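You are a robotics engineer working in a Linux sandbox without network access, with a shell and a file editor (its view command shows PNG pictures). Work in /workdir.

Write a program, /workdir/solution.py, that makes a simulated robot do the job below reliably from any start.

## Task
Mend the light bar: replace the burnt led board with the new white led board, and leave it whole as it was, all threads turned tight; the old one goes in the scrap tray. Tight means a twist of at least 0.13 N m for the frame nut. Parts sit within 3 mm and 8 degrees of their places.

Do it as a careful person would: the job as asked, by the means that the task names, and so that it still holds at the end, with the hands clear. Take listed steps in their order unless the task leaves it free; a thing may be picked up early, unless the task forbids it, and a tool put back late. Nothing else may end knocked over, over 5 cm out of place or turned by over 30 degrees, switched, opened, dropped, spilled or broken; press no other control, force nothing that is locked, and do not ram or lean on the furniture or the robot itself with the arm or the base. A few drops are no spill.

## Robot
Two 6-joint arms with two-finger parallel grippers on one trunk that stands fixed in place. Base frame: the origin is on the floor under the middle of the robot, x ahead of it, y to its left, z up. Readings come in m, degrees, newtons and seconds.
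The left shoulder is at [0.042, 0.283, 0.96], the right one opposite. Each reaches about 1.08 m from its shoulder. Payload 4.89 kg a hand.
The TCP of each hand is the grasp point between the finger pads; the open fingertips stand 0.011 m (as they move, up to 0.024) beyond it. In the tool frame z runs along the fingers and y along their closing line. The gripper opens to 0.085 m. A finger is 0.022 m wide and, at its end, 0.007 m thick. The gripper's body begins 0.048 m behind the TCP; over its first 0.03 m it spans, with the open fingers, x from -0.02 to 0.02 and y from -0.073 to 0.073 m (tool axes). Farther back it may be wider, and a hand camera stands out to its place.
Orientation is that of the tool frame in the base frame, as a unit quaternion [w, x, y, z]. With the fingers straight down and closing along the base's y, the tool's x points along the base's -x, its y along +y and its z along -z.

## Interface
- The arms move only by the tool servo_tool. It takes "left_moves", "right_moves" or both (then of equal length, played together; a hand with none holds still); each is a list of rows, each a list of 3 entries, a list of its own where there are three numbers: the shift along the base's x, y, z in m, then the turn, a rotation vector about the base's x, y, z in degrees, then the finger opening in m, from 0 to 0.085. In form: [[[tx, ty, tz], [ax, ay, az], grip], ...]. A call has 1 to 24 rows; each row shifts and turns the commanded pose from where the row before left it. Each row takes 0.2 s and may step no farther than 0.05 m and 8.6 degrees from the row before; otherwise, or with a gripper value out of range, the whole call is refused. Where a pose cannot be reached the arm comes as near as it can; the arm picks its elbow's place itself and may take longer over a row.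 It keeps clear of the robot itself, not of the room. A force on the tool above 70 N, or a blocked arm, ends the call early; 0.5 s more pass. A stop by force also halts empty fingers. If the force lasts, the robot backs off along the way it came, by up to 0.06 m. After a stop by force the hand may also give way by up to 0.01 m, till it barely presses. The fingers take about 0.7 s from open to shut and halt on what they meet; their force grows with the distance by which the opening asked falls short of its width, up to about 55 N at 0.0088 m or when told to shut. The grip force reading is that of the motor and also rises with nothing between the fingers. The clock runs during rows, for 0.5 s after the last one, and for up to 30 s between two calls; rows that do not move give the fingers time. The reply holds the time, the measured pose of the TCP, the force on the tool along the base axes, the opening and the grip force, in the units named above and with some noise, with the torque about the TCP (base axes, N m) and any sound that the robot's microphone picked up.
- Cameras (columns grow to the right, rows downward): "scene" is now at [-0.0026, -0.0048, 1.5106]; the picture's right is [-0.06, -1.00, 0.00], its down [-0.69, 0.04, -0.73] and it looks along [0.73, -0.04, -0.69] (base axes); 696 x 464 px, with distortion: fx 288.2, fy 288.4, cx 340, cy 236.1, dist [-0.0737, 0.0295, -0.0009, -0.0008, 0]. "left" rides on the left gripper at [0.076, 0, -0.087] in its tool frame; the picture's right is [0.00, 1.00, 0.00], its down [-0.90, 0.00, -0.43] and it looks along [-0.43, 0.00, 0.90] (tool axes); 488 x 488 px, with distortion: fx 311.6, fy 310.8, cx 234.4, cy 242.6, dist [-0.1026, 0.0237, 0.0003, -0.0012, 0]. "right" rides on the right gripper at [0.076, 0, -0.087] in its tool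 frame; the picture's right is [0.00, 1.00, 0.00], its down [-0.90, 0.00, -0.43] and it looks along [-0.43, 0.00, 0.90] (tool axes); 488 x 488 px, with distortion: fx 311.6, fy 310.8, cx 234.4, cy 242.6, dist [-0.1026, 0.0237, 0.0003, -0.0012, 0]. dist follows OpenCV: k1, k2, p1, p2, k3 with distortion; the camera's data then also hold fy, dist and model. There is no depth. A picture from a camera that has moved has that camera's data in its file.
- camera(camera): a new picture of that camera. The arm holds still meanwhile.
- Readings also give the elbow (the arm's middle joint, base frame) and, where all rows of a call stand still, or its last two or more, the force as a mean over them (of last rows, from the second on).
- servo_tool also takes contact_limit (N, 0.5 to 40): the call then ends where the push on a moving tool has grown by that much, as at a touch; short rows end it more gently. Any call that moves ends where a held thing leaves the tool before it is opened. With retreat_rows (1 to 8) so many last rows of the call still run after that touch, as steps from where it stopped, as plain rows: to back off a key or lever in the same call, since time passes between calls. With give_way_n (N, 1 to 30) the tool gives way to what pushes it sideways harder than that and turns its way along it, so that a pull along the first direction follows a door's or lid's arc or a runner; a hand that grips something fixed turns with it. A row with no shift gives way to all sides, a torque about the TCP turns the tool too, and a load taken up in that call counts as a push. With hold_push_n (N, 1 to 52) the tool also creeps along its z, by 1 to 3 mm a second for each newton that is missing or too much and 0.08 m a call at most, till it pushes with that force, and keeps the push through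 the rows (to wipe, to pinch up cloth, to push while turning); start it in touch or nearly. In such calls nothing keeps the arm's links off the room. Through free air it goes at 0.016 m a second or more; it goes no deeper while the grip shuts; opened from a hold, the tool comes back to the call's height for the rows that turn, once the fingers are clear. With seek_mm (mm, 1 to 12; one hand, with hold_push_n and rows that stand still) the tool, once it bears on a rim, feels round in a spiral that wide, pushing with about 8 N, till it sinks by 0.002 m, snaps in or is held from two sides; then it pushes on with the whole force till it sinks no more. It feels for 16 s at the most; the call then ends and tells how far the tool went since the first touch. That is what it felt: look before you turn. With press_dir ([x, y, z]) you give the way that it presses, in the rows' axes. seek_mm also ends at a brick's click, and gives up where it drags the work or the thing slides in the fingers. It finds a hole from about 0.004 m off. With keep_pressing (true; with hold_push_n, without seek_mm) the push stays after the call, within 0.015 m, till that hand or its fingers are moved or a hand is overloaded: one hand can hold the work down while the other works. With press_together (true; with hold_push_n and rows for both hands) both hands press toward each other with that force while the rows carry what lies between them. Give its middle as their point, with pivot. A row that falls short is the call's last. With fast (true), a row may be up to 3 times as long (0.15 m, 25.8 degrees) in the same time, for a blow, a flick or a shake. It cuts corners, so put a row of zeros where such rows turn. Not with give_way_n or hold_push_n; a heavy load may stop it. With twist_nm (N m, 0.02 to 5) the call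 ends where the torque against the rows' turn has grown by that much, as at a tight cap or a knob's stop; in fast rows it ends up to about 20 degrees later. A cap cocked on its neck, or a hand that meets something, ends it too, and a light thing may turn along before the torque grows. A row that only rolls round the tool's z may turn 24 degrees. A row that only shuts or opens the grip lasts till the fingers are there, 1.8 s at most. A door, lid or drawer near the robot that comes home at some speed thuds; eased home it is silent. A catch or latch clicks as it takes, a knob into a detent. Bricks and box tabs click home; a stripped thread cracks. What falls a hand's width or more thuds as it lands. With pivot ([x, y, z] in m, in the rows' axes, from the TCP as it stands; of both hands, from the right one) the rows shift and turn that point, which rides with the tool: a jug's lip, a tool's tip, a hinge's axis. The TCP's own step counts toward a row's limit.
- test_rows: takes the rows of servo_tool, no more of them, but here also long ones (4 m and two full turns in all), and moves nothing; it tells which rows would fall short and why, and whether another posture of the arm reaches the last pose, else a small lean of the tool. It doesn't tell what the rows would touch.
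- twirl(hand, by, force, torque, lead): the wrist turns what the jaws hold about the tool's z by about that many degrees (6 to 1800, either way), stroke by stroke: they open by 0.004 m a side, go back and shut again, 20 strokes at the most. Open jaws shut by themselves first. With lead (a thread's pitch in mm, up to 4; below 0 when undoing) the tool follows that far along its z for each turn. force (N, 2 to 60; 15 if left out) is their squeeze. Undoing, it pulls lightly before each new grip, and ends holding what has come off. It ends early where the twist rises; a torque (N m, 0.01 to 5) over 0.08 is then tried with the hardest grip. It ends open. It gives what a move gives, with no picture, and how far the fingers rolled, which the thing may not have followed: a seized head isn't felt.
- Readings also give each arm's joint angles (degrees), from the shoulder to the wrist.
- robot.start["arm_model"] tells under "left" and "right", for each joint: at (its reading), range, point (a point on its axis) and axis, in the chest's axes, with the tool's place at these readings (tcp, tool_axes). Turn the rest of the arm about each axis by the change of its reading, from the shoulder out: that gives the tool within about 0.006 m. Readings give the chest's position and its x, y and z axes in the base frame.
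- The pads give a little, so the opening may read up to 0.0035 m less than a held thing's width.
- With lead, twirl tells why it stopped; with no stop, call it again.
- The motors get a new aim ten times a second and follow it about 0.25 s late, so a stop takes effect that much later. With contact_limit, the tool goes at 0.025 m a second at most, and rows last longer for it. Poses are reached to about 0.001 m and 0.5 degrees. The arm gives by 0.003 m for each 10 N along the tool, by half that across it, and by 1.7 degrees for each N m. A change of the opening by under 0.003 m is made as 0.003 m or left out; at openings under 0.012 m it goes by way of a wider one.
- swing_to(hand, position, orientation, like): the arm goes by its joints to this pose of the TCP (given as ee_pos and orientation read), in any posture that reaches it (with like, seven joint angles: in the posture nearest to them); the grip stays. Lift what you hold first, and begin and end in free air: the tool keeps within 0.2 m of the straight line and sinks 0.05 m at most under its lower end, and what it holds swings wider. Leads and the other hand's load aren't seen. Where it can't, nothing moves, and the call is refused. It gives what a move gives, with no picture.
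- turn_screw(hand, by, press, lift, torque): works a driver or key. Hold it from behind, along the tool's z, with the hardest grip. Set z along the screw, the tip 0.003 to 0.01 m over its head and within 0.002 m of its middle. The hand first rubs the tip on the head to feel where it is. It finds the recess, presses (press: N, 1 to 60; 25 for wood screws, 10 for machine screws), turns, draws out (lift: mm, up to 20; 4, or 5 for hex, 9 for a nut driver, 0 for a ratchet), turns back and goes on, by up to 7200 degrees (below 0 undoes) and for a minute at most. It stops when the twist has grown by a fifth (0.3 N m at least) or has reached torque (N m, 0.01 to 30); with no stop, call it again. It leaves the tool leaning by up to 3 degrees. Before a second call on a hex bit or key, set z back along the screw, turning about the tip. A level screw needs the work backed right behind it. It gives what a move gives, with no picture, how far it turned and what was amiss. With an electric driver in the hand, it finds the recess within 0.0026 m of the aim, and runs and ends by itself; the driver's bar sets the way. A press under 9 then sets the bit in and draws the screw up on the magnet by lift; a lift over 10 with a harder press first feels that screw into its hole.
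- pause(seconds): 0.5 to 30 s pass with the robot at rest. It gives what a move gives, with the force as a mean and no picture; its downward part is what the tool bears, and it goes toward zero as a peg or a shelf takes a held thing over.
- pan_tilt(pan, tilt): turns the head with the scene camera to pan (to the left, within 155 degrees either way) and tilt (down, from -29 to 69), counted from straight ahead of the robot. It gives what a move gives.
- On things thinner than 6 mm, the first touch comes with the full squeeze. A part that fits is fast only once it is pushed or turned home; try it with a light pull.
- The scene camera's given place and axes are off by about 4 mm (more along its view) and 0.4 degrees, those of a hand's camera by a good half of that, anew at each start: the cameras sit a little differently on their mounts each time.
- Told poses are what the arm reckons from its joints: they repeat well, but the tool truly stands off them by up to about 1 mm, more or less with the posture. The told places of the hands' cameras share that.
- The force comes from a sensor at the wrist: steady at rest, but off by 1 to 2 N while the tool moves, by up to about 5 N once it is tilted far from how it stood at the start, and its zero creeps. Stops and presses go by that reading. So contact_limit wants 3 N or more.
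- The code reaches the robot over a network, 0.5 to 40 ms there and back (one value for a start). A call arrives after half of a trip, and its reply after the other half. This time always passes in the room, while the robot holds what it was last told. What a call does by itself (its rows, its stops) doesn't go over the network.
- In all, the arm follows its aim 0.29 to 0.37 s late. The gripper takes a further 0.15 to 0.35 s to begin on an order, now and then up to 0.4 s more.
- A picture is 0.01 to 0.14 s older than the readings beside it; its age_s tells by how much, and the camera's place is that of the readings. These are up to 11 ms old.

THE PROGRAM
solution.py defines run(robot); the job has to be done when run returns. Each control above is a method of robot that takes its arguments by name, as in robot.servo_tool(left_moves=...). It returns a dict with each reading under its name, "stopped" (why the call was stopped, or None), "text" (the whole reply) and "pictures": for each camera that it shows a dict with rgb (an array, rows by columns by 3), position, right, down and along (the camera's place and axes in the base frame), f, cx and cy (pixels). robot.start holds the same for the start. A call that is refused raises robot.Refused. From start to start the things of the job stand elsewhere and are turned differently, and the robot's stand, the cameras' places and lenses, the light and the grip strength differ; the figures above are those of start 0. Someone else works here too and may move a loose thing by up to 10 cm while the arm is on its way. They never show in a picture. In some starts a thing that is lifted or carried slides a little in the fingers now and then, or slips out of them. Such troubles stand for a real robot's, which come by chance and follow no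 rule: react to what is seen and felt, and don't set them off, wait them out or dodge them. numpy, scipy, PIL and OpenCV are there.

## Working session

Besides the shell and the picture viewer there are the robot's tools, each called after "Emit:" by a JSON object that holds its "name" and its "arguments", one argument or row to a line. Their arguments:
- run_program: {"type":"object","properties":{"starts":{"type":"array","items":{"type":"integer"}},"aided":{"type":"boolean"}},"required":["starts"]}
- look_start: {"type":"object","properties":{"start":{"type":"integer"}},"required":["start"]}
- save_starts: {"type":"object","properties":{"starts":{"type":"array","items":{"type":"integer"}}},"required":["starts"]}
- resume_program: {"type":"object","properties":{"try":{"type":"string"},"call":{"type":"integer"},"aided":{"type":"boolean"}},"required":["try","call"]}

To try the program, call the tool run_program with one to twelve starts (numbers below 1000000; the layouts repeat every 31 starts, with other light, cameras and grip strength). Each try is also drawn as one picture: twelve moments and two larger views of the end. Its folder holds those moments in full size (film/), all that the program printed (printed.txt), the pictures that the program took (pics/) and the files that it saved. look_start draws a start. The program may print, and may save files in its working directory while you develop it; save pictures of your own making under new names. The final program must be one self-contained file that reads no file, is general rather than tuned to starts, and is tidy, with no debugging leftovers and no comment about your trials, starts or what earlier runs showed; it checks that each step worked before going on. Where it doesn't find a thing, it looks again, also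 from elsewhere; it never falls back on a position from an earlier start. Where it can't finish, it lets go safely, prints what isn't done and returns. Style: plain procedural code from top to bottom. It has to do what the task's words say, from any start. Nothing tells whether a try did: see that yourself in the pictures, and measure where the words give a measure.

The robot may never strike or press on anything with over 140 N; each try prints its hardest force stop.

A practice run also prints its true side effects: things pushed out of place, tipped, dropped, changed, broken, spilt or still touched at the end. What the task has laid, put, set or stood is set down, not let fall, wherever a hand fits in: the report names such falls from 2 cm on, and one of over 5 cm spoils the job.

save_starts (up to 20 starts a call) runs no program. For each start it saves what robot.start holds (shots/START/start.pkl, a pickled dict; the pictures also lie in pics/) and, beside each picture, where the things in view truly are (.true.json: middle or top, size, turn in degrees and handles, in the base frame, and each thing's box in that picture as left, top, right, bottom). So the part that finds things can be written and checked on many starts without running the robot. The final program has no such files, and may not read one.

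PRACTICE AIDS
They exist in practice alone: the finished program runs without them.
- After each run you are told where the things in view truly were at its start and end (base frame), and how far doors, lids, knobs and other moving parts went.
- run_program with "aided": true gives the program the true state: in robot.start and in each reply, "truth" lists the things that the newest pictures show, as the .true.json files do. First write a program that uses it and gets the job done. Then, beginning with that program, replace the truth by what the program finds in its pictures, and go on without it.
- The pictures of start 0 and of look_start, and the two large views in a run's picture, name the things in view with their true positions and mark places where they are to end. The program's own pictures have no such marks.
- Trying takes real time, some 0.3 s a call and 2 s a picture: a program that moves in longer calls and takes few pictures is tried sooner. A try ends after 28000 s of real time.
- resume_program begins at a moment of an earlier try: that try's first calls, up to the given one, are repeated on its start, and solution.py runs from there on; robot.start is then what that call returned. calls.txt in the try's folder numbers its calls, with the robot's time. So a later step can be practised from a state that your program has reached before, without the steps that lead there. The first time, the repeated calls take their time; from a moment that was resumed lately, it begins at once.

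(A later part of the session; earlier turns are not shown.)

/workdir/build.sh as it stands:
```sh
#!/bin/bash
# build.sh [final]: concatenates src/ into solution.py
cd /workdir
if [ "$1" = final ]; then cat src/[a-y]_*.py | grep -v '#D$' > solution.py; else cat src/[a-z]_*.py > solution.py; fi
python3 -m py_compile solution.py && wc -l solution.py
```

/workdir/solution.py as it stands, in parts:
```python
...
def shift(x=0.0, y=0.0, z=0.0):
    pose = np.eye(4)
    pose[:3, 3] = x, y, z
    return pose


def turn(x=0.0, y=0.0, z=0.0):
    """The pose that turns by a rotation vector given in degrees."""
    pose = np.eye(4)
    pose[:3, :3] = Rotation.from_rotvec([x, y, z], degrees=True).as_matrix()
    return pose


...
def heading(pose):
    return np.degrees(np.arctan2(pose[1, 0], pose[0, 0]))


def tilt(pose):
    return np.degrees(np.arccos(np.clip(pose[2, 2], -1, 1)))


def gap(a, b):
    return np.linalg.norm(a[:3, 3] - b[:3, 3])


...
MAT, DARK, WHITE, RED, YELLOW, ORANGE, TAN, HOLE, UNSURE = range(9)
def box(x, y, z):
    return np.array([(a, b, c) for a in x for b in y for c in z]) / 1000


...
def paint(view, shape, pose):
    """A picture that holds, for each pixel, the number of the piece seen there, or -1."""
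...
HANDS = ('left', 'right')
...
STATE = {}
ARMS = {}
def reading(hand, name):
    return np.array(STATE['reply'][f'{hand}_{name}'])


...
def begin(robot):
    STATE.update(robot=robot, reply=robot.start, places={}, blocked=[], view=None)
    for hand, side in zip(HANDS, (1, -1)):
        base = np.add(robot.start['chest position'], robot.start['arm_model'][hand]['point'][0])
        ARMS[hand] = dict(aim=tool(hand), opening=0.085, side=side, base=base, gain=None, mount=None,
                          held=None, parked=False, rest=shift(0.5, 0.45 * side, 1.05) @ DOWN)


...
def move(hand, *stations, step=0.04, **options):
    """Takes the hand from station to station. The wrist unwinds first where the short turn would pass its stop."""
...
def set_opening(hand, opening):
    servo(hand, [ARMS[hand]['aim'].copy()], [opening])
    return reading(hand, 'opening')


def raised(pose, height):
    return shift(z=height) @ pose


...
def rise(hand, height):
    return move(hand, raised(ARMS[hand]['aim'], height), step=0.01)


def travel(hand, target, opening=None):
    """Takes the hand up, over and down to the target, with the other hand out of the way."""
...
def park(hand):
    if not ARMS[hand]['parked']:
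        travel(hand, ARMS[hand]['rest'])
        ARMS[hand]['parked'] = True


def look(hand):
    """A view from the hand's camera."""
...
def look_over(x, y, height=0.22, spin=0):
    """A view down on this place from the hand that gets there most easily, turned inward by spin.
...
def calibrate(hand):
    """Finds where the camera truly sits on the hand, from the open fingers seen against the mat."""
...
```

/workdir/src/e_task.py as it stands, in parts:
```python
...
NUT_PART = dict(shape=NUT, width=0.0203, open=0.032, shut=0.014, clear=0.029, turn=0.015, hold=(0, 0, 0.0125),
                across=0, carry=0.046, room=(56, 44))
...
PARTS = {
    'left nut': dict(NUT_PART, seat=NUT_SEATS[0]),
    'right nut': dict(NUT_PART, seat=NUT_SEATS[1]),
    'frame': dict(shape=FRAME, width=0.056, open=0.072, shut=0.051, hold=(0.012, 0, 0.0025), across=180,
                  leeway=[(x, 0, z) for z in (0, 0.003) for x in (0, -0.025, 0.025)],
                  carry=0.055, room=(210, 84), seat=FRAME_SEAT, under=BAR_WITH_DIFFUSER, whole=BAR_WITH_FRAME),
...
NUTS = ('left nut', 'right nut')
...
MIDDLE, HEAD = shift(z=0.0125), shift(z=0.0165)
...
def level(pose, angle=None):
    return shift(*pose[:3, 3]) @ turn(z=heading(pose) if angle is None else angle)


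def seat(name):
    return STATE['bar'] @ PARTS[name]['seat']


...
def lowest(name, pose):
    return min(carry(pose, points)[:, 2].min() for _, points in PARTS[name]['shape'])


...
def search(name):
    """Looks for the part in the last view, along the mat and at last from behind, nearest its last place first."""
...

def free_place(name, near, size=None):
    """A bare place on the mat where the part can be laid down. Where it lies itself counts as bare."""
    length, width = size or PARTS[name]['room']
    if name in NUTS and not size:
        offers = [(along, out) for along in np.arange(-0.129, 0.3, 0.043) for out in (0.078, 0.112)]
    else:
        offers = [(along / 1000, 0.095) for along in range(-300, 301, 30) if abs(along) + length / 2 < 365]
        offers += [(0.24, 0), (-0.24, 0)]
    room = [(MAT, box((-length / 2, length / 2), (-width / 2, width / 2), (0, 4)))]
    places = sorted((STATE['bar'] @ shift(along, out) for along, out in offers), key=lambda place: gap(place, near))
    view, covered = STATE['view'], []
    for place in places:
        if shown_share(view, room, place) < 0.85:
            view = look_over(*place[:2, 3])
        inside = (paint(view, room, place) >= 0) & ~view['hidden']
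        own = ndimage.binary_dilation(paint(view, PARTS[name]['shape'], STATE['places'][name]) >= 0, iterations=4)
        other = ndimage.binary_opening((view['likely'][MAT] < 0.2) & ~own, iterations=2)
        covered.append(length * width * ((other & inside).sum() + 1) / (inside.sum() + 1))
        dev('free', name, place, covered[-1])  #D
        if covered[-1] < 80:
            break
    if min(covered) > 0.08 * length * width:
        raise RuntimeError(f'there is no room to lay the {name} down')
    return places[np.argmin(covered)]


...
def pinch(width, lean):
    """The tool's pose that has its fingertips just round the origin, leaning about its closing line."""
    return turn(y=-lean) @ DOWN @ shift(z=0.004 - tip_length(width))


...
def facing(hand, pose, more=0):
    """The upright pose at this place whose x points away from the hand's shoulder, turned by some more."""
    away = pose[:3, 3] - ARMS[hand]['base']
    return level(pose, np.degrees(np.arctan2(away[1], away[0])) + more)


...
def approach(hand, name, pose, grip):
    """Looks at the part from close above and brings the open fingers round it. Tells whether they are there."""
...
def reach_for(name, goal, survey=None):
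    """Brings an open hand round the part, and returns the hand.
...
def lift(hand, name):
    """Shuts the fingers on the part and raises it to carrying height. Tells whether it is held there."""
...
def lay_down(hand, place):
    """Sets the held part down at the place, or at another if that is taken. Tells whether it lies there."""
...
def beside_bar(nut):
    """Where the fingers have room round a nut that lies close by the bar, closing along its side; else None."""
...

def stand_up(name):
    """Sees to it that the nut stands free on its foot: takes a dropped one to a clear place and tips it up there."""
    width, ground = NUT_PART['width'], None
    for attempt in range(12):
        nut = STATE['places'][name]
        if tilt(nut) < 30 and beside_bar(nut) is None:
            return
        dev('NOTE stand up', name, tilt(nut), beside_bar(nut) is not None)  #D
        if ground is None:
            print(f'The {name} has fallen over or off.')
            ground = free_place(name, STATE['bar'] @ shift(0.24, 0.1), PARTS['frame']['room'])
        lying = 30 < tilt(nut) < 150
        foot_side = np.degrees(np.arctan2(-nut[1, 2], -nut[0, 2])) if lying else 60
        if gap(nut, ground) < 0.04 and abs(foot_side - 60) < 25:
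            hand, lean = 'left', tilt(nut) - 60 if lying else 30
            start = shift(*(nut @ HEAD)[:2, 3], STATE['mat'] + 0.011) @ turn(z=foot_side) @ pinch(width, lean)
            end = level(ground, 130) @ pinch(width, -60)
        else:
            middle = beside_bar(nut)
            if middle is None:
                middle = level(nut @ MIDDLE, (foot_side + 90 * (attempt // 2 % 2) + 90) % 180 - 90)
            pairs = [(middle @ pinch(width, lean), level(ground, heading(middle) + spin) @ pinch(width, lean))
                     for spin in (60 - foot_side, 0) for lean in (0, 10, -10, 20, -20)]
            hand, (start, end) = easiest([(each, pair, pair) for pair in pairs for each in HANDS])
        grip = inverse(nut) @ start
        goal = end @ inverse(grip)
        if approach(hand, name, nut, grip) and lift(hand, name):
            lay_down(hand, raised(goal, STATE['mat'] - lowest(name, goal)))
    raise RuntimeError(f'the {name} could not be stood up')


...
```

Emit:
{"name": "run_program", "arguments": {
  "starts": [5000,5001,5002,5003,5004,5005,5006,5007,5008,5009,5010,5011]
}}

```text
start 5000: the program ran to its end; ended at 1080 s after 490 calls; force stops 0; side effects: none; picture: runs/042_start5000/film.png
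truly, at the start (base frame, m): white led board middle [0.729, -0.212, 0.775], turned 87.0 degrees; opal diffuser middle [0.82, 0.09, 0.791], turned -90.0 degrees; clamp frame middle [0.82, 0.09, 0.788], turned -90.0 degrees; frame nut middle [0.82, 0.176, 0.803], turned -90.0 degrees; frame nut middle [0.82, 0.004, 0.803], turned -90.0 degrees; lightbar scrap top [0.822, -0.165, 0.764], turned -90.0 degrees; light bar board middle [0.775, 0.09, 0.759], turned -90.0 degrees; light bar housing middle [0.82, 0.09, 0.779], turned -90.0 degrees; scrap tray middle [0.822, -0.165, 0.773], turned -90.0 degrees
truly, at the end (base frame, m): opal diffuser middle [0.82, 0.089, 0.791], turned -90.0 degrees; clamp frame middle [0.82, 0.088, 0.788], turned -90.0 degrees; frame nut middle [0.82, 0.175, 0.803], turned 108.0 degrees; frame nut middle [0.771, -0.077, 0.77], turned 6.0 degrees; burnt led board middle [0.822, -0.166, 0.771], turned -90.0 degrees; lightbar scrap top [0.822, -0.165, 0.764], turned -90.0 degrees
truly, parts that move: near dimmer dial turns from -120 (shut) to 120 (open) degrees: 0 at the start, 0 to 0 on the way, 0 at the end; near light head turns from -20 (shut) to 30 (open) degrees: 0 at the start, 0 to 0 on the way, 0 at the end; near light switch turns from -12 (shut) to 12 (open) degrees: 12 at the start, 12 to 12 on the way, 12 at the end; touch panel turns from 21 (shut) to 50 (open) degrees: 20.7 at the start, 20.7 to 20.7 on the way, 20.7 at the end
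The left nut is tight: 0.26 N m.
The right nut has fallen over or off.
Stopped because the right nut could not be stood up.
Not done: screw on right nut, recheck burnt board

start 5001: the program ran to its end; ended at 1330 s after 575 calls; force stops 0; side effects: none; picture: runs/042_start5001/film.png
truly, at the start (base frame, m): white led board middle [0.701, -0.133, 0.771], turned 119.0 degrees; opal diffuser middle [0.82, 0.04, 0.791], turned -90.0 degrees; clamp frame middle [0.82, 0.04, 0.788], turned -90.0 degrees; frame nut middle [0.82, 0.126, 0.803], turned -90.0 degrees; frame nut middle [0.82, -0.046, 0.803], turned -90.0 degrees; lightbar scrap top [0.822, -0.215, 0.764], turned -90.0 degrees; scrap tray middle [0.822, -0.215, 0.773], turned -90.0 degrees; light bar board middle [0.775, 0.04, 0.759], turned -90.0 degrees; light bar housing middle [0.82, 0.04, 0.779], turned -90.0 degrees; stylus middle [0.966, -0.35, 0.753], turned -78.0 degrees
truly, at the end (base frame, m): opal diffuser middle [0.82, 0.038, 0.791], turned -90.0 degrees; clamp frame middle [0.82, 0.038, 0.788], turned -90.0 degrees; frame nut middle [0.82, 0.124, 0.803], turned 111.0 degrees; frame nut middle [0.82, -0.048, 0.803], turned -122.0 degrees; burnt led board middle [0.822, -0.215, 0.771], turned -90.0 degrees; lightbar scrap top [0.822, -0.215, 0.764], turned -90.0 degrees
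truly, parts that move: near dimmer dial turns from -120 (shut) to 120 (open) degrees: 0 at the start, 0 to 0 on the way, 0 at the end; near light head turns from -20 (shut) to 30 (open) degrees: 0 at the start, 0 to 0 on the way, 0 at the end; near light switch turns from -12 (shut) to 12 (open) degrees: 12 at the start, 12 to 12 on the way, 12 at the end; touch panel turns from 21 (shut) to 50 (open) degrees: 20.7 at the start, 20.7 to 20.7 on the way, 20.7 at the end
The right nut is not in the fingers.
The right nut has fallen over or off.
The left nut is tight: 0.24 N m.
The right nut is tight: 0.25 N m.
The light bar is mended.

start 5002: the program ran to its end; ended at 1237 s after 494 calls; force stops 0; side effects: none; picture: runs/042_start5002/film.png
truly, at the start (base frame, m): white led board middle [0.747, -0.268, 0.768], turned 69.0 degrees; opal diffuser middle [0.87, 0.09, 0.791], turned -90.0 degrees; clamp frame middle [0.87, 0.09, 0.788], turned -90.0 degrees; frame nut middle [0.87, 0.176, 0.803], turned -90.0 degrees; frame nut middle [0.87, 0.004, 0.803], turned -90.0 degrees; lightbar scrap top [0.872, -0.165, 0.764], turned -90.0 degrees; scrap tray middle [0.872, -0.165, 0.773], turned -90.0 degrees; light bar board middle [0.825, 0.09, 0.759], turned -90.0 degrees
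truly, at the end (base frame, m): opal diffuser middle [0.871, 0.089, 0.791], turned -90.0 degrees; clamp frame middle [0.87, 0.089, 0.788], turned -90.0 degrees; frame nut middle [0.871, 0.176, 0.803], turned 109.0 degrees; frame nut middle [0.87, 0.004, 0.803], turned 119.0 degrees; burnt led board middle [0.872, -0.165, 0.771], turned -90.0 degrees; lightbar scrap top [0.872, -0.165, 0.764], turned -90.0 degrees
truly, parts that move: near dimmer dial turns from -120 (shut) to 120 (open) degrees: 0 at the start, 0 to 0 on the way, 0 at the end; near light head turns from -20 (shut) to 30 (open) degrees: 0 at the start, 0 to 0 on the way, 0 at the end; near light switch turns from -12 (shut) to 12 (open) degrees: 12 at the start, 12 to 12 on the way, 12 at the end; touch panel turns from 21 (shut) to 50 (open) degrees: 20.7 at the start, 20.7 to 20.7 on the way, 20.7 at the end; right clamp knob turns from 0 (shut) to 120 (open) degrees: 0 at the start, 0 to 0 on the way, 0 at the end
The left nut is tight: 0.25 N m.
The right nut is tight: 0.26 N m.
The light bar is mended.

start 5003: the program ran to its end; ended at 1341 s after 565 calls; force stops 0; side effects: none; picture: runs/042_start5003/film.png
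truly, at the start (base frame, m): white led board middle [0.904, -0.064, 0.803], turned -111.0 degrees; opal diffuser middle [0.87, 0.09, 0.791], turned -90.0 degrees; clamp frame middle [0.87, 0.09, 0.788], turned -90.0 degrees; frame nut middle [0.87, 0.176, 0.803], turned -90.0 degrees; frame nut middle [0.87, 0.004, 0.803], turned -90.0 degrees; lightbar scrap top [0.872, -0.165, 0.764], turned -90.0 degrees; light bar board middle [0.825, 0.09, 0.759], turned -90.0 degrees; scrap tray middle [0.872, -0.165, 0.773], turned -90.0 degrees; light bar housing middle [0.87, 0.09, 0.779], turned -90.0 degrees
truly, at the end (base frame, m): opal diffuser middle [0.87, 0.089, 0.791], turned -90.0 degrees; clamp frame middle [0.87, 0.09, 0.788], turned -91.0 degrees; frame nut middle [0.87, 0.175, 0.803], turned 110.0 degrees; frame nut middle [0.869, 0.003, 0.803], turned 98.0 degrees; burnt led board middle [0.871, -0.165, 0.771], turned -90.0 degrees; lightbar scrap top [0.872, -0.165, 0.764], turned -90.0 degrees
truly, parts that move: right clamp knob turns from 0 (shut) to 120 (open) degrees: 0 at the start, 0 to 0 on the way, 0 at the end; touch panel turns from 21 (shut) to 50 (open) degrees: 20.7 at the start, 20.7 to 20.7 on the way, 20.7 at the end; left clamp knob turns from 0 (shut) to 120 (open) degrees: 0 at the start, 0 to 0 on the way, 0 at the end; near dimmer dial turns from -120 (shut) to 120 (open) degrees: 0 at the start, 0 to 0 on the way, 0 at the end; near light head turns from -20 (shut) to 30 (open) degrees: 0 at the start, 0 to 0 on the way, 0 at the end; right spring contact slides from 0 (shut) to 4 (open) mm: -0 at the start, -0 to -0 on the way, -0 at the end; left spring contact slides from 0 (shut) to 4 (open) mm: -0 at the start, -0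 to -0 on the way, -0 at the end; near light switch turns from -12 (shut) to 12 (open) degrees: 12 at the start, 12 to 12 on the way, 12 at the end
The left nut is tight: 0.24 N m.
The right nut is tight: 0.26 N m.
The light bar is mended.

start 5004: the program ran to its end; ended at 1296 s after 546 calls; force stops 0; side effects: none; picture: runs/042_start5004/film.png
truly, at the start (base frame, m): white led board middle [0.826, -0.188, 0.772], turned 88.0 degrees; opal diffuser middle [0.92, 0.14, 0.791], turned -90.0 degrees; clamp frame middle [0.92, 0.14, 0.788], turned -90.0 degrees; frame nut middle [0.92, 0.226, 0.803], turned -90.0 degrees; frame nut middle [0.92, 0.054, 0.803], turned -90.0 degrees; lightbar scrap top [0.818, 0.015, 0.764], turned 84.0 degrees; scrap tray middle [0.818, 0.015, 0.773], turned 84.0 degrees
truly, at the end (base frame, m): opal diffuser middle [0.919, 0.14, 0.791], turned -91.0 degrees; clamp frame middle [0.92, 0.14, 0.788], turned -91.0 degrees; frame nut middle [0.921, 0.226, 0.803], turned 110.0 degrees; frame nut middle [0.919, 0.054, 0.803], turned 121.0 degrees; burnt led board middle [0.818, 0.015, 0.771], turned -96.0 degrees; lightbar scrap top [0.818, 0.015, 0.764], turned 84.0 degrees
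truly, parts that move: near dimmer dial turns from -120 (shut) to 120 (open) degrees: 0 at the start, 0 to 0 on the way, 0 at the end; near light head turns from -20 (shut) to 30 (open) degrees: 0 at the start, 0 to 0 on the way, 0 at the end; near light switch turns from -12 (shut) to 12 (open) degrees: 12 at the start, 12 to 12 on the way, 12 at the end; right clamp knob turns from 0 (shut) to 120 (open) degrees: 0 at the start, 0 to 0 on the way, 0 at the end; touch panel turns from 21 (shut) to 50 (open) degrees: 20.7 at the start, 20.7 to 20.7 on the way, 20.7 at the end
The diffuser is not in the fingers.
The left nut is tight: 0.26 N m.
The right nut is tight: 0.26 N m.
The light bar is mended.

start 5005: the program ran to its end; ended at 1243 s after 495 calls; force stops 0; side effects: none; picture: runs/042_start5005/film.png
truly, at the start (base frame, m): white led board middle [0.682, -0.119, 0.769], turned 82.0 degrees; opal diffuser middle [0.82, 0.09, 0.791], turned -90.0 degrees; clamp frame middle [0.82, 0.09, 0.788], turned -90.0 degrees; frame nut middle [0.82, 0.176, 0.803], turned -90.0 degrees; frame nut middle [0.82, 0.004, 0.803], turned -90.0 degrees; lightbar scrap top [0.822, -0.165, 0.764], turned -90.0 degrees; scrap tray middle [0.822, -0.165, 0.773], turned -90.0 degrees; light bar board middle [0.775, 0.09, 0.759], turned -90.0 degrees; light bar housing middle [0.82, 0.09, 0.779], turned -90.0 degrees
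truly, at the end (base frame, m): opal diffuser middle [0.82, 0.088, 0.791], turned -91.0 degrees; clamp frame middle [0.819, 0.089, 0.788], turned -91.0 degrees; frame nut middle [0.821, 0.175, 0.803], turned 112.0 degrees; frame nut middle [0.819, 0.003, 0.803], turned 115.0 degrees; burnt led board middle [0.822, -0.165, 0.771], turned -90.0 degrees; lightbar scrap top [0.822, -0.165, 0.764], turned -90.0 degrees
truly, parts that move: near light head turns from -20 (shut) to 30 (open) degrees: 0 at the start, 0 to 0 on the way, 0 at the end; near light switch turns from -12 (shut) to 12 (open) degrees: 12 at the start, 12 to 12 on the way, 12 at the end; near dimmer dial turns from -120 (shut) to 120 (open) degrees: 0 at the start, 0 to 0 on the way, 0 at the end; touch panel turns from 21 (shut) to 50 (open) degrees: 20.7 at the start, 20.7 to 20.7 on the way, 20.7 at the end
The left nut is tight: 0.27 N m.
The right nut is tight: 0.27 N m.
The light bar is mended.

start 5006: the program ran to its end; ended at 1215 s after 498 calls; force stops 0; side effects: none; picture: runs/042_start5006/film.png
truly, at the start (base frame, m): white led board middle [0.767, -0.297, 0.771], turned -118.0 degrees; opal diffuser middle [0.87, 0.04, 0.791], turned -90.0 degrees; clamp frame middle [0.87, 0.04, 0.788], turned -90.0 degrees; frame nut middle [0.87, 0.126, 0.803], turned -90.0 degrees; frame nut middle [0.87, -0.046, 0.803], turned -90.0 degrees; lightbar scrap top [0.872, -0.215, 0.764], turned -90.0 degrees; scrap tray middle [0.872, -0.215, 0.773], turned -90.0 degrees; light bar board middle [0.825, 0.04, 0.759], turned -90.0 degrees; light bar housing middle [0.87, 0.04, 0.779], turned -90.0 degrees
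truly, at the end (base frame, m): opal diffuser middle [0.869, 0.041, 0.791], turned -90.0 degrees; clamp frame middle [0.868, 0.041, 0.788], turned -90.0 degrees; frame nut middle [0.869, 0.127, 0.803], turned 108.0 degrees; frame nut middle [0.869, -0.045, 0.803], turned 120.0 degrees; burnt led board middle [0.872, -0.214, 0.771], turned -90.0 degrees; lightbar scrap top [0.872, -0.215, 0.764], turned -90.0 degrees
truly, parts that move: near light head turns from -20 (shut) to 30 (open) degrees: 0 at the start, 0 to 0 on the way, 0 at the end; near light switch turns from -12 (shut) to 12 (open) degrees: 12 at the start, 12 to 12 on the way, 12 at the end; near dimmer dial turns from -120 (shut) to 120 (open) degrees: 0 at the start, 0 to 0 on the way, 0 at the end; touch panel turns from 21 (shut) to 50 (open) degrees: 20.7 at the start, 20.7 to 20.7 on the way, 20.7 at the end; right clamp knob turns from 0 (shut) to 120 (open) degrees: 0 at the start, 0 to 0 on the way, 0 at the end
The left nut is tight: 0.24 N m.
The right nut is tight: 0.24 N m.
The light bar is mended.

start 5007: the program ran to its end; ended at 1239 s after 496 calls; force stops 0; side effects: none; picture: runs/042_start5007/film.png
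truly, at the start (base frame, m): white led board middle [0.714, -0.114, 0.773], turned 105.0 degrees; opal diffuser middle [0.82, 0.09, 0.791], turned -90.0 degrees; clamp frame middle [0.82, 0.09, 0.788], turned -90.0 degrees; frame nut middle [0.82, 0.176, 0.803], turned -90.0 degrees; frame nut middle [0.82, 0.004, 0.803], turned -90.0 degrees; lightbar scrap top [0.822, -0.165, 0.764], turned -90.0 degrees; scrap tray middle [0.822, -0.165, 0.773], turned -90.0 degrees; stylus middle [0.966, -0.3, 0.753], turned -78.0 degrees; light bar board middle [0.775, 0.09, 0.759], turned -90.0 degrees; light bar housing middle [0.82, 0.09, 0.779], turned -90.0 degrees
truly, at the end (base frame, m): opal diffuser middle [0.82, 0.088, 0.791], turned -90.0 degrees; clamp frame middle [0.821, 0.088, 0.788], turned -90.0 degrees; frame nut middle [0.821, 0.174, 0.803], turned 108.0 degrees; frame nut middle [0.821, 0.002, 0.803], turned 116.0 degrees; burnt led board middle [0.822, -0.165, 0.771], turned -90.0 degrees; lightbar scrap top [0.822, -0.165, 0.764], turned -90.0 degrees
truly, parts that move: near dimmer dial turns from -120 (shut) to 120 (open) degrees: 0 at the start, 0 to 0 on the way, 0 at the end; near light head turns from -20 (shut) to 30 (open) degrees: 0 at the start, 0 to 0 on the way, 0 at the end; near light switch turns from -12 (shut) to 12 (open) degrees: 12 at the start, 12 to 12 on the way, 12 at the end; touch panel turns from 21 (shut) to 50 (open) degrees: 20.7 at the start, 20.7 to 20.7 on the way, 20.7 at the end
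The left nut is tight: 0.27 N m.
The right nut is tight: 0.24 N m.
The light bar is mended.

start 5008: the program ran to its end; ended at 1278 s after 537 calls; force stops 0; side effects: none; picture: runs/042_start5008/film.png
truly, at the start (base frame, m): white led board middle [0.726, -0.017, 0.774], turned 104.0 degrees; opal diffuser middle [0.82, 0.19, 0.791], turned -90.0 degrees; clamp frame middle [0.82, 0.19, 0.788], turned -90.0 degrees; frame nut middle [0.82, 0.276, 0.803], turned -90.0 degrees; frame nut middle [0.82, 0.104, 0.803], turned -90.0 degrees; lightbar scrap top [0.822, -0.065, 0.764], turned -90.0 degrees; scrap tray middle [0.822, -0.065, 0.773], turned -90.0 degrees; light bar board middle [0.775, 0.19, 0.759], turned -90.0 degrees; light bar housing middle [0.82, 0.19, 0.779], turned -90.0 degrees
truly, at the end (base frame, m): opal diffuser middle [0.819, 0.188, 0.791], turned -91.0 degrees; clamp frame middle [0.819, 0.188, 0.788], turned -90.0 degrees; frame nut middle [0.82, 0.275, 0.803], turned 119.0 degrees; frame nut middle [0.819, 0.103, 0.803], turned 123.0 degrees; burnt led board middle [0.822, -0.066, 0.771], turned -90.0 degrees; lightbar scrap top [0.822, -0.065, 0.764], turned -90.0 degrees
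truly, parts that move: near dimmer dial turns from -120 (shut) to 120 (open) degrees: 0 at the start, 0 to 0 on the way, 0 at the end; near light head turns from -20 (shut) to 30 (open) degrees: 0 at the start, 0 to 0 on the way, 0 at the end; near light switch turns from -12 (shut) to 12 (open) degrees: 12 at the start, 12 to 12 on the way, 12 at the end
The burnt board is not in the fingers.
The burnt board is not in the fingers.
The white board is not in the fingers.
The left nut is tight: 0.26 N m.
The right nut is tight: 0.24 N m.
The light bar is mended.

start 5009: the program ran to its end; ended at 1262 s after 494 calls; force stops 0; side effects: none; picture: runs/042_start5009/film.png
truly, at the start (base frame, m): white led board middle [0.687, -0.011, 0.767], turned 83.0 degrees; opal diffuser middle [0.82, 0.14, 0.791], turned -90.0 degrees; clamp frame middle [0.82, 0.14, 0.788], turned -90.0 degrees; frame nut middle [0.82, 0.226, 0.803], turned -90.0 degrees; frame nut middle [0.82, 0.054, 0.803], turned -90.0 degrees; lightbar scrap top [0.822, -0.115, 0.764], turned -90.0 degrees; light bar board middle [0.775, 0.14, 0.759], turned -90.0 degrees; scrap tray middle [0.822, -0.115, 0.773], turned -90.0 degrees; light bar housing middle [0.82, 0.14, 0.779], turned -90.0 degrees
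truly, at the end (base frame, m): opal diffuser middle [0.819, 0.139, 0.791], turned -91.0 degrees; clamp frame middle [0.819, 0.139, 0.788], turned -91.0 degrees; frame nut middle [0.82, 0.225, 0.803], turned 114.0 degrees; frame nut middle [0.819, 0.053, 0.803], turned 117.0 degrees; burnt led board middle [0.822, -0.115, 0.771], turned -90.0 degrees; lightbar scrap top [0.822, -0.115, 0.764], turned -90.0 degrees
truly, parts that move: near dimmer dial turns from -120 (shut) to 120 (open) degrees: 0 at the start, 0 to 0 on the way, 0 at the end; near light head turns from -20 (shut) to 30 (open) degrees: 0 at the start, 0 to 0 on the way, 0 at the end; near light switch turns from -12 (shut) to 12 (open) degrees: 12 at the start, 12 to 12 on the way, 12 at the end
The left nut is tight: 0.26 N m.
The right nut is tight: 0.24 N m.
The light bar is mended.

start 5010: the program ran to its end; ended at 1257 s after 507 calls; force stops 0; side effects: none; picture: runs/042_start5010/film.png
truly, at the start (base frame, m): white led board middle [0.723, -0.31, 0.769], turned -104.0 degrees; opal diffuser middle [0.82, 0.04, 0.791], turned -90.0 degrees; clamp frame middle [0.82, 0.04, 0.788], turned -90.0 degrees; frame nut middle [0.82, 0.126, 0.803], turned -90.0 degrees; frame nut middle [0.82, -0.046, 0.803], turned -90.0 degrees; lightbar scrap top [0.822, -0.215, 0.764], turned -90.0 degrees; scrap tray middle [0.822, -0.215, 0.773], turned -90.0 degrees; light bar board middle [0.775, 0.04, 0.759], turned -90.0 degrees
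truly, at the end (base frame, m): opal diffuser middle [0.819, 0.039, 0.791], turned -91.0 degrees; clamp frame middle [0.82, 0.039, 0.788], turned -91.0 degrees; frame nut middle [0.821, 0.125, 0.803], turned 118.0 degrees; frame nut middle [0.819, -0.047, 0.803], turned 122.0 degrees; burnt led board middle [0.821, -0.216, 0.771], turned -90.0 degrees; lightbar scrap top [0.822, -0.215, 0.764], turned -90.0 degrees
truly, parts that move: near dimmer dial turns from -120 (shut) to 120 (open) degrees: 0 at the start, 0 to 0 on the way, 0 at the end; near light head turns from -20 (shut) to 30 (open) degrees: 0 at the start, 0 to 0 on the way, 0 at the end; near light switch turns from -12 (shut) to 12 (open) degrees: 12 at the start, 12 to 12 on the way, 12 at the end; touch panel turns from 21 (shut) to 50 (open) degrees: 20.7 at the start, 20.7 to 20.7 on the way, 20.7 at the end; right clamp knob turns from 0 (shut) to 120 (open) degrees: 0 at the start, 0 to 0 on the way, 0 at the end
The left nut is tight: 0.26 N m.
The right nut is tight: 0.26 N m.
The light bar is mended.

start 5011: the program ran to its end; ended at 1324 s after 554 calls; force stops 0; side effects: none; picture: runs/042_start5011/film.png
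truly, at the start (base frame, m): white led board middle [0.679, -0.186, 0.767], turned 94.0 degrees; opal diffuser middle [0.82, 0.04, 0.791], turned -90.0 degrees; clamp frame middle [0.82, 0.04, 0.788], turned -90.0 degrees; frame nut middle [0.82, 0.126, 0.803], turned -90.0 degrees; frame nut middle [0.82, -0.046, 0.803], turned -90.0 degrees; lightbar scrap top [0.802, -0.233, 0.764], turned -91.0 degrees; scrap tray middle [0.802, -0.233, 0.773], turned -91.0 degrees; light bar board middle [0.775, 0.04, 0.759], turned -90.0 degrees
truly, at the end (base frame, m): opal diffuser middle [0.818, 0.042, 0.791], turned -90.0 degrees; clamp frame middle [0.818, 0.041, 0.788], turned -90.0 degrees; frame nut middle [0.819, 0.127, 0.803], turned -149.0 degrees; frame nut middle [0.818, -0.045, 0.803], turned 134.0 degrees; burnt led board middle [0.801, -0.233, 0.771], turned -91.0 degrees; lightbar scrap top [0.802, -0.233, 0.764], turned -91.0 degrees
truly, parts that move: near light head turns from -20 (shut) to 30 (open) degrees: 0 at the start, 0 to 0 on the way, 0 at the end; near light switch turns from -12 (shut) to 12 (open) degrees: 12 at the start, 12 to 12 on the way, 12 at the end; near dimmer dial turns from -120 (shut) to 120 (open) degrees: 0 at the start, 0 to 0 on the way, 0 at the end; touch panel turns from 21 (shut) to 50 (open) degrees: 20.7 at the start, 20.7 to 20.7 on the way, 20.7 at the end
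The left nut is tight: 0.26 N m.
The right nut is tight: 0.24 N m.
The light bar is mended.
```

```bash
cd /workdir; ls runs/042_start5000/pics | grep png | tail -19 | tr '\n' ' '; python3 - <<'EOF'
import glob,os,cv2,numpy as np
fs=sorted(glob.glob('runs/042_start5000/pics/*.png'),key=lambda f:int(os.path.basename(f).split('_')[0]))[-16:]
ims=[]
for f in [fs[i] for i in (0,1,2,3,4,5,9,15)]:
    im=cv2.resize(cv2.imread(f),(360,360),interpolation=cv2.INTER_AREA); cv2.putText(im,os.path.basename(f),(4,16),0,.55,(0,255,0),2); ims.append(im)
cv2.imwrite('o.png',np.vstack([np.hstack(ims[:4]),np.hstack(ims[4:])]))
EOF
tail -95 runs/042_start5000/calls.txt | awk '{printf "%s:%s ", $1, substr($4,1,3)}'
```

```text
370_left.png 376_left.png 380_left.png 456_left.png 459_left.png 462_left.png 465_left.png 468_left.png 474_left.png 480_left.png 487_left.png 493_left.png 499_left.png 505_left.png 511_left.png 517_left.png 523_left.png 530_left.png 536_left.png 396:ser 397:ser 398:ser 399:ser 400:ser 401:ser 402:ser 403:ser 404:ser 405:pau 406:cam 407:ser 408:pau 409:cam 410:ser 411:pau 412:cam 413:ser 414:pau 415:cam 416:ser 417:pau 418:cam 419:ser 420:ser 421:ser 422:ser 423:pau 424:cam 425:ser 426:ser 427:ser 428:ser 429:pau 430:cam 431:ser 432:ser 433:ser 434:ser 435:pau 436:cam 437:ser 438:ser 439:ser 440:ser 441:pau 442:cam 443:ser 444:ser 445:ser 446:ser 447:pau 448:cam 449:ser 450:ser 451:ser 452:ser 453:pau 454:cam 455:ser 456:ser 457:ser 458:ser 459:pau 460:cam 461:ser 462:ser 463:ser 464:ser 465:pau 466:cam 467:ser 468:ser 469:ser 470:ser 471:pau 472:cam 473:ser 474:ser 475:ser 476:ser 477:pau 478:cam 479:ser 480:ser 481:ser 482:ser 483:pau 484:cam 485:ser 486:ser 487:ser 488:ser 489:ser 490:ser 
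```

View /workdir/o.png

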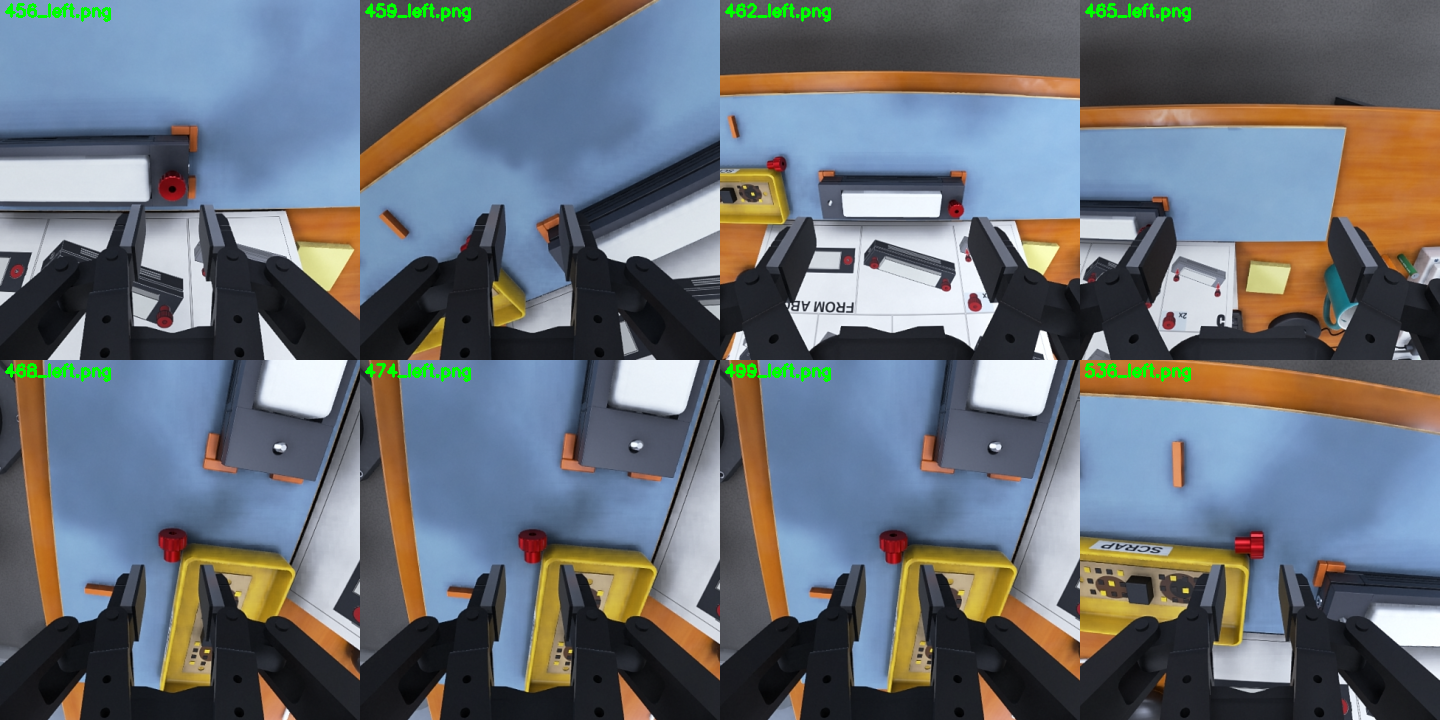

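```bash
cd /workdir && cp -r src src_042 && python3 - <<'EOF'
s=open('src/e_task.py').read()
# shared clutter measure
s=s.replace('''def free_place(name, near, size=None):''','''def clutter(view, name, area, pose):
    """The share of the area that shows something other than the mat or this part."""
    inside = (paint(view, area, pose) >= 0) & ~view['hidden']
    own = ndimage.binary_dilation(paint(view, PARTS[name]['shape'], STATE['places'][name]) >= 0, iterations=4)
    other = ndimage.binary_opening((view['likely'][MAT] < 0.2) & ~own, iterations=2)
    return ((other & inside).sum() + 1) / (inside.sum() + 1)


def free_place(name, near, size=None):''')
old=s[s.index("        inside = (paint(view, room, place) >= 0)"):s.index("        dev('free', name")]
s=s.replace(old,"        covered.append(length * width * clutter(view, name, room, place))\n")
s=s.replace('''def stand_up(name):''','''def nut_holds(name, angle):
    """Ways to put the fingers round a dropped nut, near this heading and on bare mat first."""
    nut = STATE['places'][name]
    view = look_over(*nut[:2, 3], 0.12)
    fingers = [(MAT, box((-13, 13), (s * 15, s * 31), [-8])) for s in (-1, 1)]
    holds = [level(nut @ MIDDLE, (angle + more + 90) % 180 - 90) @ shift(aside / 1000)
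             for more in (0, 90, 25, -25, 65, -65) for aside in (0, 3.5, -3.5, 7, -7)]
    holds.sort(key=lambda hold: max(clutter(view, name, fingers, hold), 0.01))
    dev('   holds', *[f'{heading(h):.0f}/{1000 * gap(h, nut @ MIDDLE):.0f}/{clutter(view, name, fingers, h):.2f}' for h in holds[:5]])  #D
    return holds if beside_bar(nut) is None else [beside_bar(nut)] + holds


def stand_up(name):''')
old=s[s.index("    width, ground = NUT_PART['width'], None"):s.index("        dev('NOTE stand up'")]
s=s.replace(old,'''    width, ground, blocked = NUT_PART['width'], None, STATE['blocked']
    for _ in range(14):
        nut = STATE['places'][name]
        if tilt(nut) < 30 and beside_bar(nut) is None and not (blocked and nut[2, 3] < STATE['mat'] + 0.01):
            return
''')
old=s[s.index("            middle = beside_bar(nut)\n"):s.index("            pairs = [(middle @ pinch")]
s=s.replace(old,"            middle = nut_holds(name, foot_side)[len(blocked)]\n")
s=s.replace('''        if approach(hand, name, nut, grip) and lift(hand, name):
            lay_down(hand, raised(goal, STATE['mat'] - lowest(name, goal)))''','''        if approach(hand, name, nut, grip) and lift(hand, name):
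            blocked.clear()
            lay_down(hand, raised(goal, STATE['mat'] - lowest(name, goal)))''')
s=s.replace("print(f'The {name} has fallen over or off.')","print(f'The {name} does not stand free.')")
open('src/e_task.py','w').write(s)
EOF
cat > exp_nut6.py <<'EOF'

def _run(robot):
    begin(robot); STATE.update(mat=0.76, bar=shift(0.82,0.089,0.76)@turn(z=90))
    for h in HANDS: ARMS[h]['opening']=float(reading(h,'opening'))
    for h in HANDS: park(h)
    for h in reversed(HANDS): calibrate(h)
    name='right nut'
    STATE['places'].update({n:seat(n) for n in NUTS}); STATE['places'][name]=STATE['bar']@shift(-.086,.078)
    search(name); stand_up(name); print('first',_f(STATE['places'][name]))
    for label,(tx,ty),ang in TARGETS:
        dev('=====','target',label)
        d=np.array([np.cos(np.radians(ang)),np.sin(np.radians(ang))]); at=np.array([tx,ty])-0.038*d
        place=shift(*at,0.76); hand=reach_for(name,place)
        if not (lift(hand,name) and lay_down(hand,facing(hand,place))): print('setup failed',label); continue
        h=(ang+90+90)%180-90
        tip=lambda s,z:shift(*(np.array([tx,ty])-s*d),0.76+z)@turn(z=h)@pinch(0.014,0)
        travel(hand,tip(0.072,0.06),0.0); move(hand,tip(0.072,0.019),step=0.01,contact_limit=4)
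        move(hand,tip(0.030,0.019),step=0.012); rise(hand,0.06); set_opening(hand,0.032)
        look(hand); STATE['blocked'].clear()
        try:
            p=search(name); t0=STATE['reply']['time_s']
            hand=reach_for(name,seat(name)); rise(hand,0.05)
            print(label,'lay',_f(p),'-> ok',_f(STATE['places'][name]),round(STATE['reply']['time_s']-t0),'s')
        except RuntimeError as e: print(label,'FAILED',e,_f(STATE['places'][name])); return
EOF
./build.sh; echo "TARGETS=[('tray front',(0.7795,-0.11),0),('tray corner',(0.781,-0.077),-45),('bar front',(0.792,0.09),0),('jig',(0.785,-0.005),10),('tray front 2',(0.7795,-0.12),-25),('tray front 3',(0.7795,-0.09),20)]" >> solution.py; cat exp_nut6.py >> solution.py; python3 -m py_compile solution.py
```

```text
1464 solution.py
```

Emit:
{"name": "resume_program", "arguments": {
  "try": "042_start5000",
  "call": 412
}}

```text
start 5000: the program ran to its end; ended at 972 s after 1 calls; force stops 0; side effects: none; picture: runs/043_start5000/film.png
truly, at the start (base frame, m): white led board middle [0.729, -0.212, 0.775], turned 87.0 degrees; opal diffuser middle [0.82, 0.09, 0.791], turned -90.0 degrees; clamp frame middle [0.82, 0.09, 0.788], turned -90.0 degrees; frame nut middle [0.82, 0.176, 0.803], turned -90.0 degrees; frame nut middle [0.82, 0.004, 0.803], turned -90.0 degrees; lightbar scrap top [0.822, -0.165, 0.764], turned -90.0 degrees; light bar board middle [0.775, 0.09, 0.759], turned -90.0 degrees; light bar housing middle [0.82, 0.09, 0.779], turned -90.0 degrees; scrap tray middle [0.822, -0.165, 0.773], turned -90.0 degrees
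truly, at the end (base frame, m): opal diffuser middle [0.82, 0.089, 0.791], turned -90.0 degrees; clamp frame middle [0.82, 0.088, 0.788], turned -90.0 degrees; frame nut middle [0.82, 0.175, 0.803], turned 108.0 degrees; frame nut middle [0.771, -0.077, 0.77], turned 6.0 degrees; burnt led board middle [0.822, -0.166, 0.771], turned -90.0 degrees; lightbar scrap top [0.822, -0.165, 0.764], turned -90.0 degrees; light bar board middle [0.775, 0.09, 0.759], turned -90.0 degrees; light bar housing middle [0.82, 0.089, 0.779], turned -90.0 degrees; light bar leaflet middle [0.976, 0.09, 0.883], turned -90.0 degrees; scrap tray middle [0.822, -0.165, 0.773], turned -90.0 degrees; sticky notes middle [0.97, 0.36, 0.755], turned -97.0 degrees
truly, parts that move: near light head turns from -20 (shut) to 30 (open) degrees: 0 at the start, 0 to 0 on the way, 0 at the end; touch panel turns from 21 (shut) to 50 (open) degrees: 20.7 at the start, 20.7 to 20.7 on the way, 20.7 at the end
ions)
  File "solution.py", line 480, in move
    return servo(hand, poses[1:], **options)
  File "solution.py", line 444, in servo
    STATE['reply'] = STATE['robot'].servo_tool(**{f'{hand}_moves': rows}, **options)
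                     ~~~~~~~~~~~~~~~~~~~~~~~~~^^^^^^^^^^^^^^^^^^^^^^^^^^^^^^^^^^^^^^
  File "solution.py", line 1456, in g
    return f(**kw)
    return self._answer()
           ~~~~~~~~~~~~^^
Refused: 0.0853 is not a number from 0 to 0.085
```

```bash
cd /workdir && sed -i "s/ARMS\[h\]\['opening'\]=float(reading(h,'opening'))/ARMS[h]['opening']=min(float(reading(h,'opening')),0.085)/" exp_nut6.py && cat > mk6.sh <<'EOF'
#!/bin/bash
cd /workdir; ./build.sh; echo "TARGETS=$1" >> solution.py; cat exp_nut6.py >> solution.py; python3 -m py_compile solution.py
EOF
chmod +x mk6.sh; ./mk6.sh "[('tray front',(0.7795,-0.11),0),('tray corner',(0.781,-0.077),-45),('bar front',(0.792,0.09),0),('jig',(0.785,-0.005),10),('tray front 2',(0.7795,-0.12),-25),('tray front 3',(0.7795,-0.09),20)]"; grep -c "min(float" solution.py
```

```text
1464 solution.py
1
```

Emit:
{"name": "resume_program", "arguments": {
  "try": "042_start5000",
  "call": 412
}}

```text
start 5000: the program ran to its end; ended at 2121 s after 594 calls; force stops 0; side effects: none; picture: runs/044_start5000/film.png
truly, at the start (base frame, m): white led board middle [0.729, -0.212, 0.775], turned 87.0 degrees; opal diffuser middle [0.82, 0.09, 0.791], turned -90.0 degrees; clamp frame middle [0.82, 0.09, 0.788], turned -90.0 degrees; frame nut middle [0.82, 0.176, 0.803], turned -90.0 degrees; frame nut middle [0.82, 0.004, 0.803], turned -90.0 degrees; lightbar scrap top [0.822, -0.165, 0.764], turned -90.0 degrees; light bar board middle [0.775, 0.09, 0.759], turned -90.0 degrees; light bar housing middle [0.82, 0.09, 0.779], turned -90.0 degrees; scrap tray middle [0.822, -0.165, 0.773], turned -90.0 degrees
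truly, at the end (base frame, m): opal diffuser middle [0.82, 0.089, 0.791], turned -90.0 degrees; clamp frame middle [0.82, 0.088, 0.788], turned -90.0 degrees; frame nut middle [0.82, 0.175, 0.803], turned 108.0 degrees; frame nut middle [0.725, 0.328, 0.77], turned 4.0 degrees; burnt led board middle [0.826, -0.167, 0.771], turned -92.0 degrees; lightbar scrap top [0.826, -0.167, 0.764], turned -92.0 degrees; light bar board middle [0.775, 0.09, 0.759], turned -90.0 degrees; sticky notes middle [0.97, 0.36, 0.755], turned -97.0 degrees; light bar housing middle [0.82, 0.089, 0.779], turned -90.0 degrees; mug middle [0.98, 0.5, 0.797], turned -30.0 degrees; rechargeable battery middle [0.925, 0.585, 0.775], turned -90.0 degrees; light bar leaflet middle [0.976, 0.09, 0.883], turned -90.0 degrees; rechargeable battery middle [0.925, 0.62, 0.775], turned -90.0 degrees; near dimmer dial middle [1.139, 0.401, 0.779], turned to 0.0 degrees (shut -120.0, open 120.0); near video light middle [1.15, 0.43, 0.926], turned -65.0 degrees
truly, parts that move: near dimmer dial turns from -120 (shut) to 120 (open) degrees: 0 at the start, 0 to 0 on the way, 0 at the end; near light switch turns from -12 (shut) to 12 (open) degrees: 12 at the start, 12 to 12 on the way, 12 at the end; right spring contact slides from 0 (shut) to 4 (open) mm: -0 at the start, -0 to -0 on the way, -0 at the end
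The right nut does not stand free.
first [0.7251 0.3281 0.7597 h-140.4 t0.0]
The right nut does not stand free.
tray front lay [0.7544 -0.1137 0.7708 h-84.4 t88.6] -> ok [0.7230 0.3315 0.7603 h-7.6 t0.0] 168 s
The right nut does not stand free.
tray corner lay [0.7606 -0.0550 0.7665 h38.0 t70.0] -> ok [0.7247 0.3298 0.7601 h-7.7 t0.0] 104 s
The right nut does not stand free.
bar front lay [0.7635 0.0867 0.7703 h73.5 t88.2] -> ok [0.7259 0.3282 0.7599 h-7.8 t0.0] 89 s
The right nut does not stand free.
jig lay [0.7830 -0.0100 0.7655 h42.6 t76.1] -> ok [0.7255 0.3285 0.7597 h-7.8 t0.0] 136 s
The right nut does not stand free.
tray front 2 lay [0.7563 -0.1104 0.7695 h-28.1 t78.6] -> ok [0.7236 0.3316 0.7598 h-7.5 t0.0] 125 s
The right nut does not stand free.
tray front 3 lay [0.7527 -0.0991 0.7709 h-65.5 t90.5] -> ok [0.7256 0.3283 0.7601 h-7.8 t0.0] 107 s
```

```bash
cd /workdir; grep -E "=====|holds|NOTE|LOST|STOP" runs/044_start5000/log.txt | grep -v "contact_limit': 3.5" | sed -E 's/ +/ /g; s/STOP stopped.*/STOP/; s/op [0-9.]+ F.*el [0-9.]+//' | cut -d' ' -f1,3- | cut -c1-110 | head -70
```

```text
#12 NOTE stand up right nut 89.30 False
#19 holds -57/4/0.00 -57/7/0.00 -17/4/0.00 -17/7/0.00 -17/0/0.01
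#39 NOTE stand up right nut 88.47 False
#58 ===== target tray front
#88 NOTE stand up right nut 88.60 False
#96 holds 5/7/0.00 5/3/0.01 -20/7/0.04 5/0/0.07 -20/4/0.08
#100 NOTE stand up right nut 65.68 False
#104 holds 0/4/0.00 0/7/0.00 -25/7/0.08 25/7/0.09 0/0/0.09
#114 NOTE grip not seen or tipped right nut 0.00
#121 NOTE stand up right nut 65.98 False
#125 holds -1/4/0.01 -1/7/0.00 24/7/0.09 -26/7/0.10 -1/0/0.12
#138 NOTE grip not seen or tipped right nut 0.00
#145 NOTE stand up right nut 68.64 False
#171 ===== target tray corner
#197 NOTE stand up right nut 69.97 False
#204 holds -45/0/0.00 -45/3/0.00 -45/3/0.00 -45/7/0.00 -45/7/0.00
#224 NOTE stand up right nut 69.00 False
#250 ===== target bar front
#276 NOTE stand up right nut 88.16 True
#282 holds -0/0/0.00 -0/4/0.00 -0/7/0.00 -25/7/0.01 25/7/0.01
#301 NOTE stand up right nut 90.69 False
#327 ===== target jig
#353 NOTE stand up right nut 76.07 True
#360 holds -3/0/0.00 -3/4/0.00 -3/4/0.00 -3/7/0.00 22/0/0.00
#370 NOTE grip not seen or tipped right nut 0.67
#377 NOTE stand up right nut 87.69 True
#381 holds -0/0/0.00 -0/3/0.00 -0/3/0.00 -0/7/0.00 -0/7/0.00
#401 NOTE stand up right nut 88.04 False
#426 ===== target tray front 2
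#452 NOTE stand up right nut 78.55 False
#459 holds 1/0/0.00 1/3/0.00 1/7/0.00 -24/7/0.02 26/7/0.04
#463 NOTE stand up right nut 66.76 False
#467 holds -2/0/0.00 -2/3/0.00 -2/7/0.00 23/7/0.03 -27/7/0.03
#488 NOTE stand up right nut 69.29 False
#514 ===== target tray front 3
#535 . l 6 {'contact_limit': 4} [712.20 -114.40 803.70] e  STOP
#540 NOTE stand up right nut 90.49 False
#547 holds 25/4/0.01 25/7/0.00 -0/0/0.00 -0/4/0.00 -0/4/0.00
#568 NOTE stand up right nut 91.24 False
```

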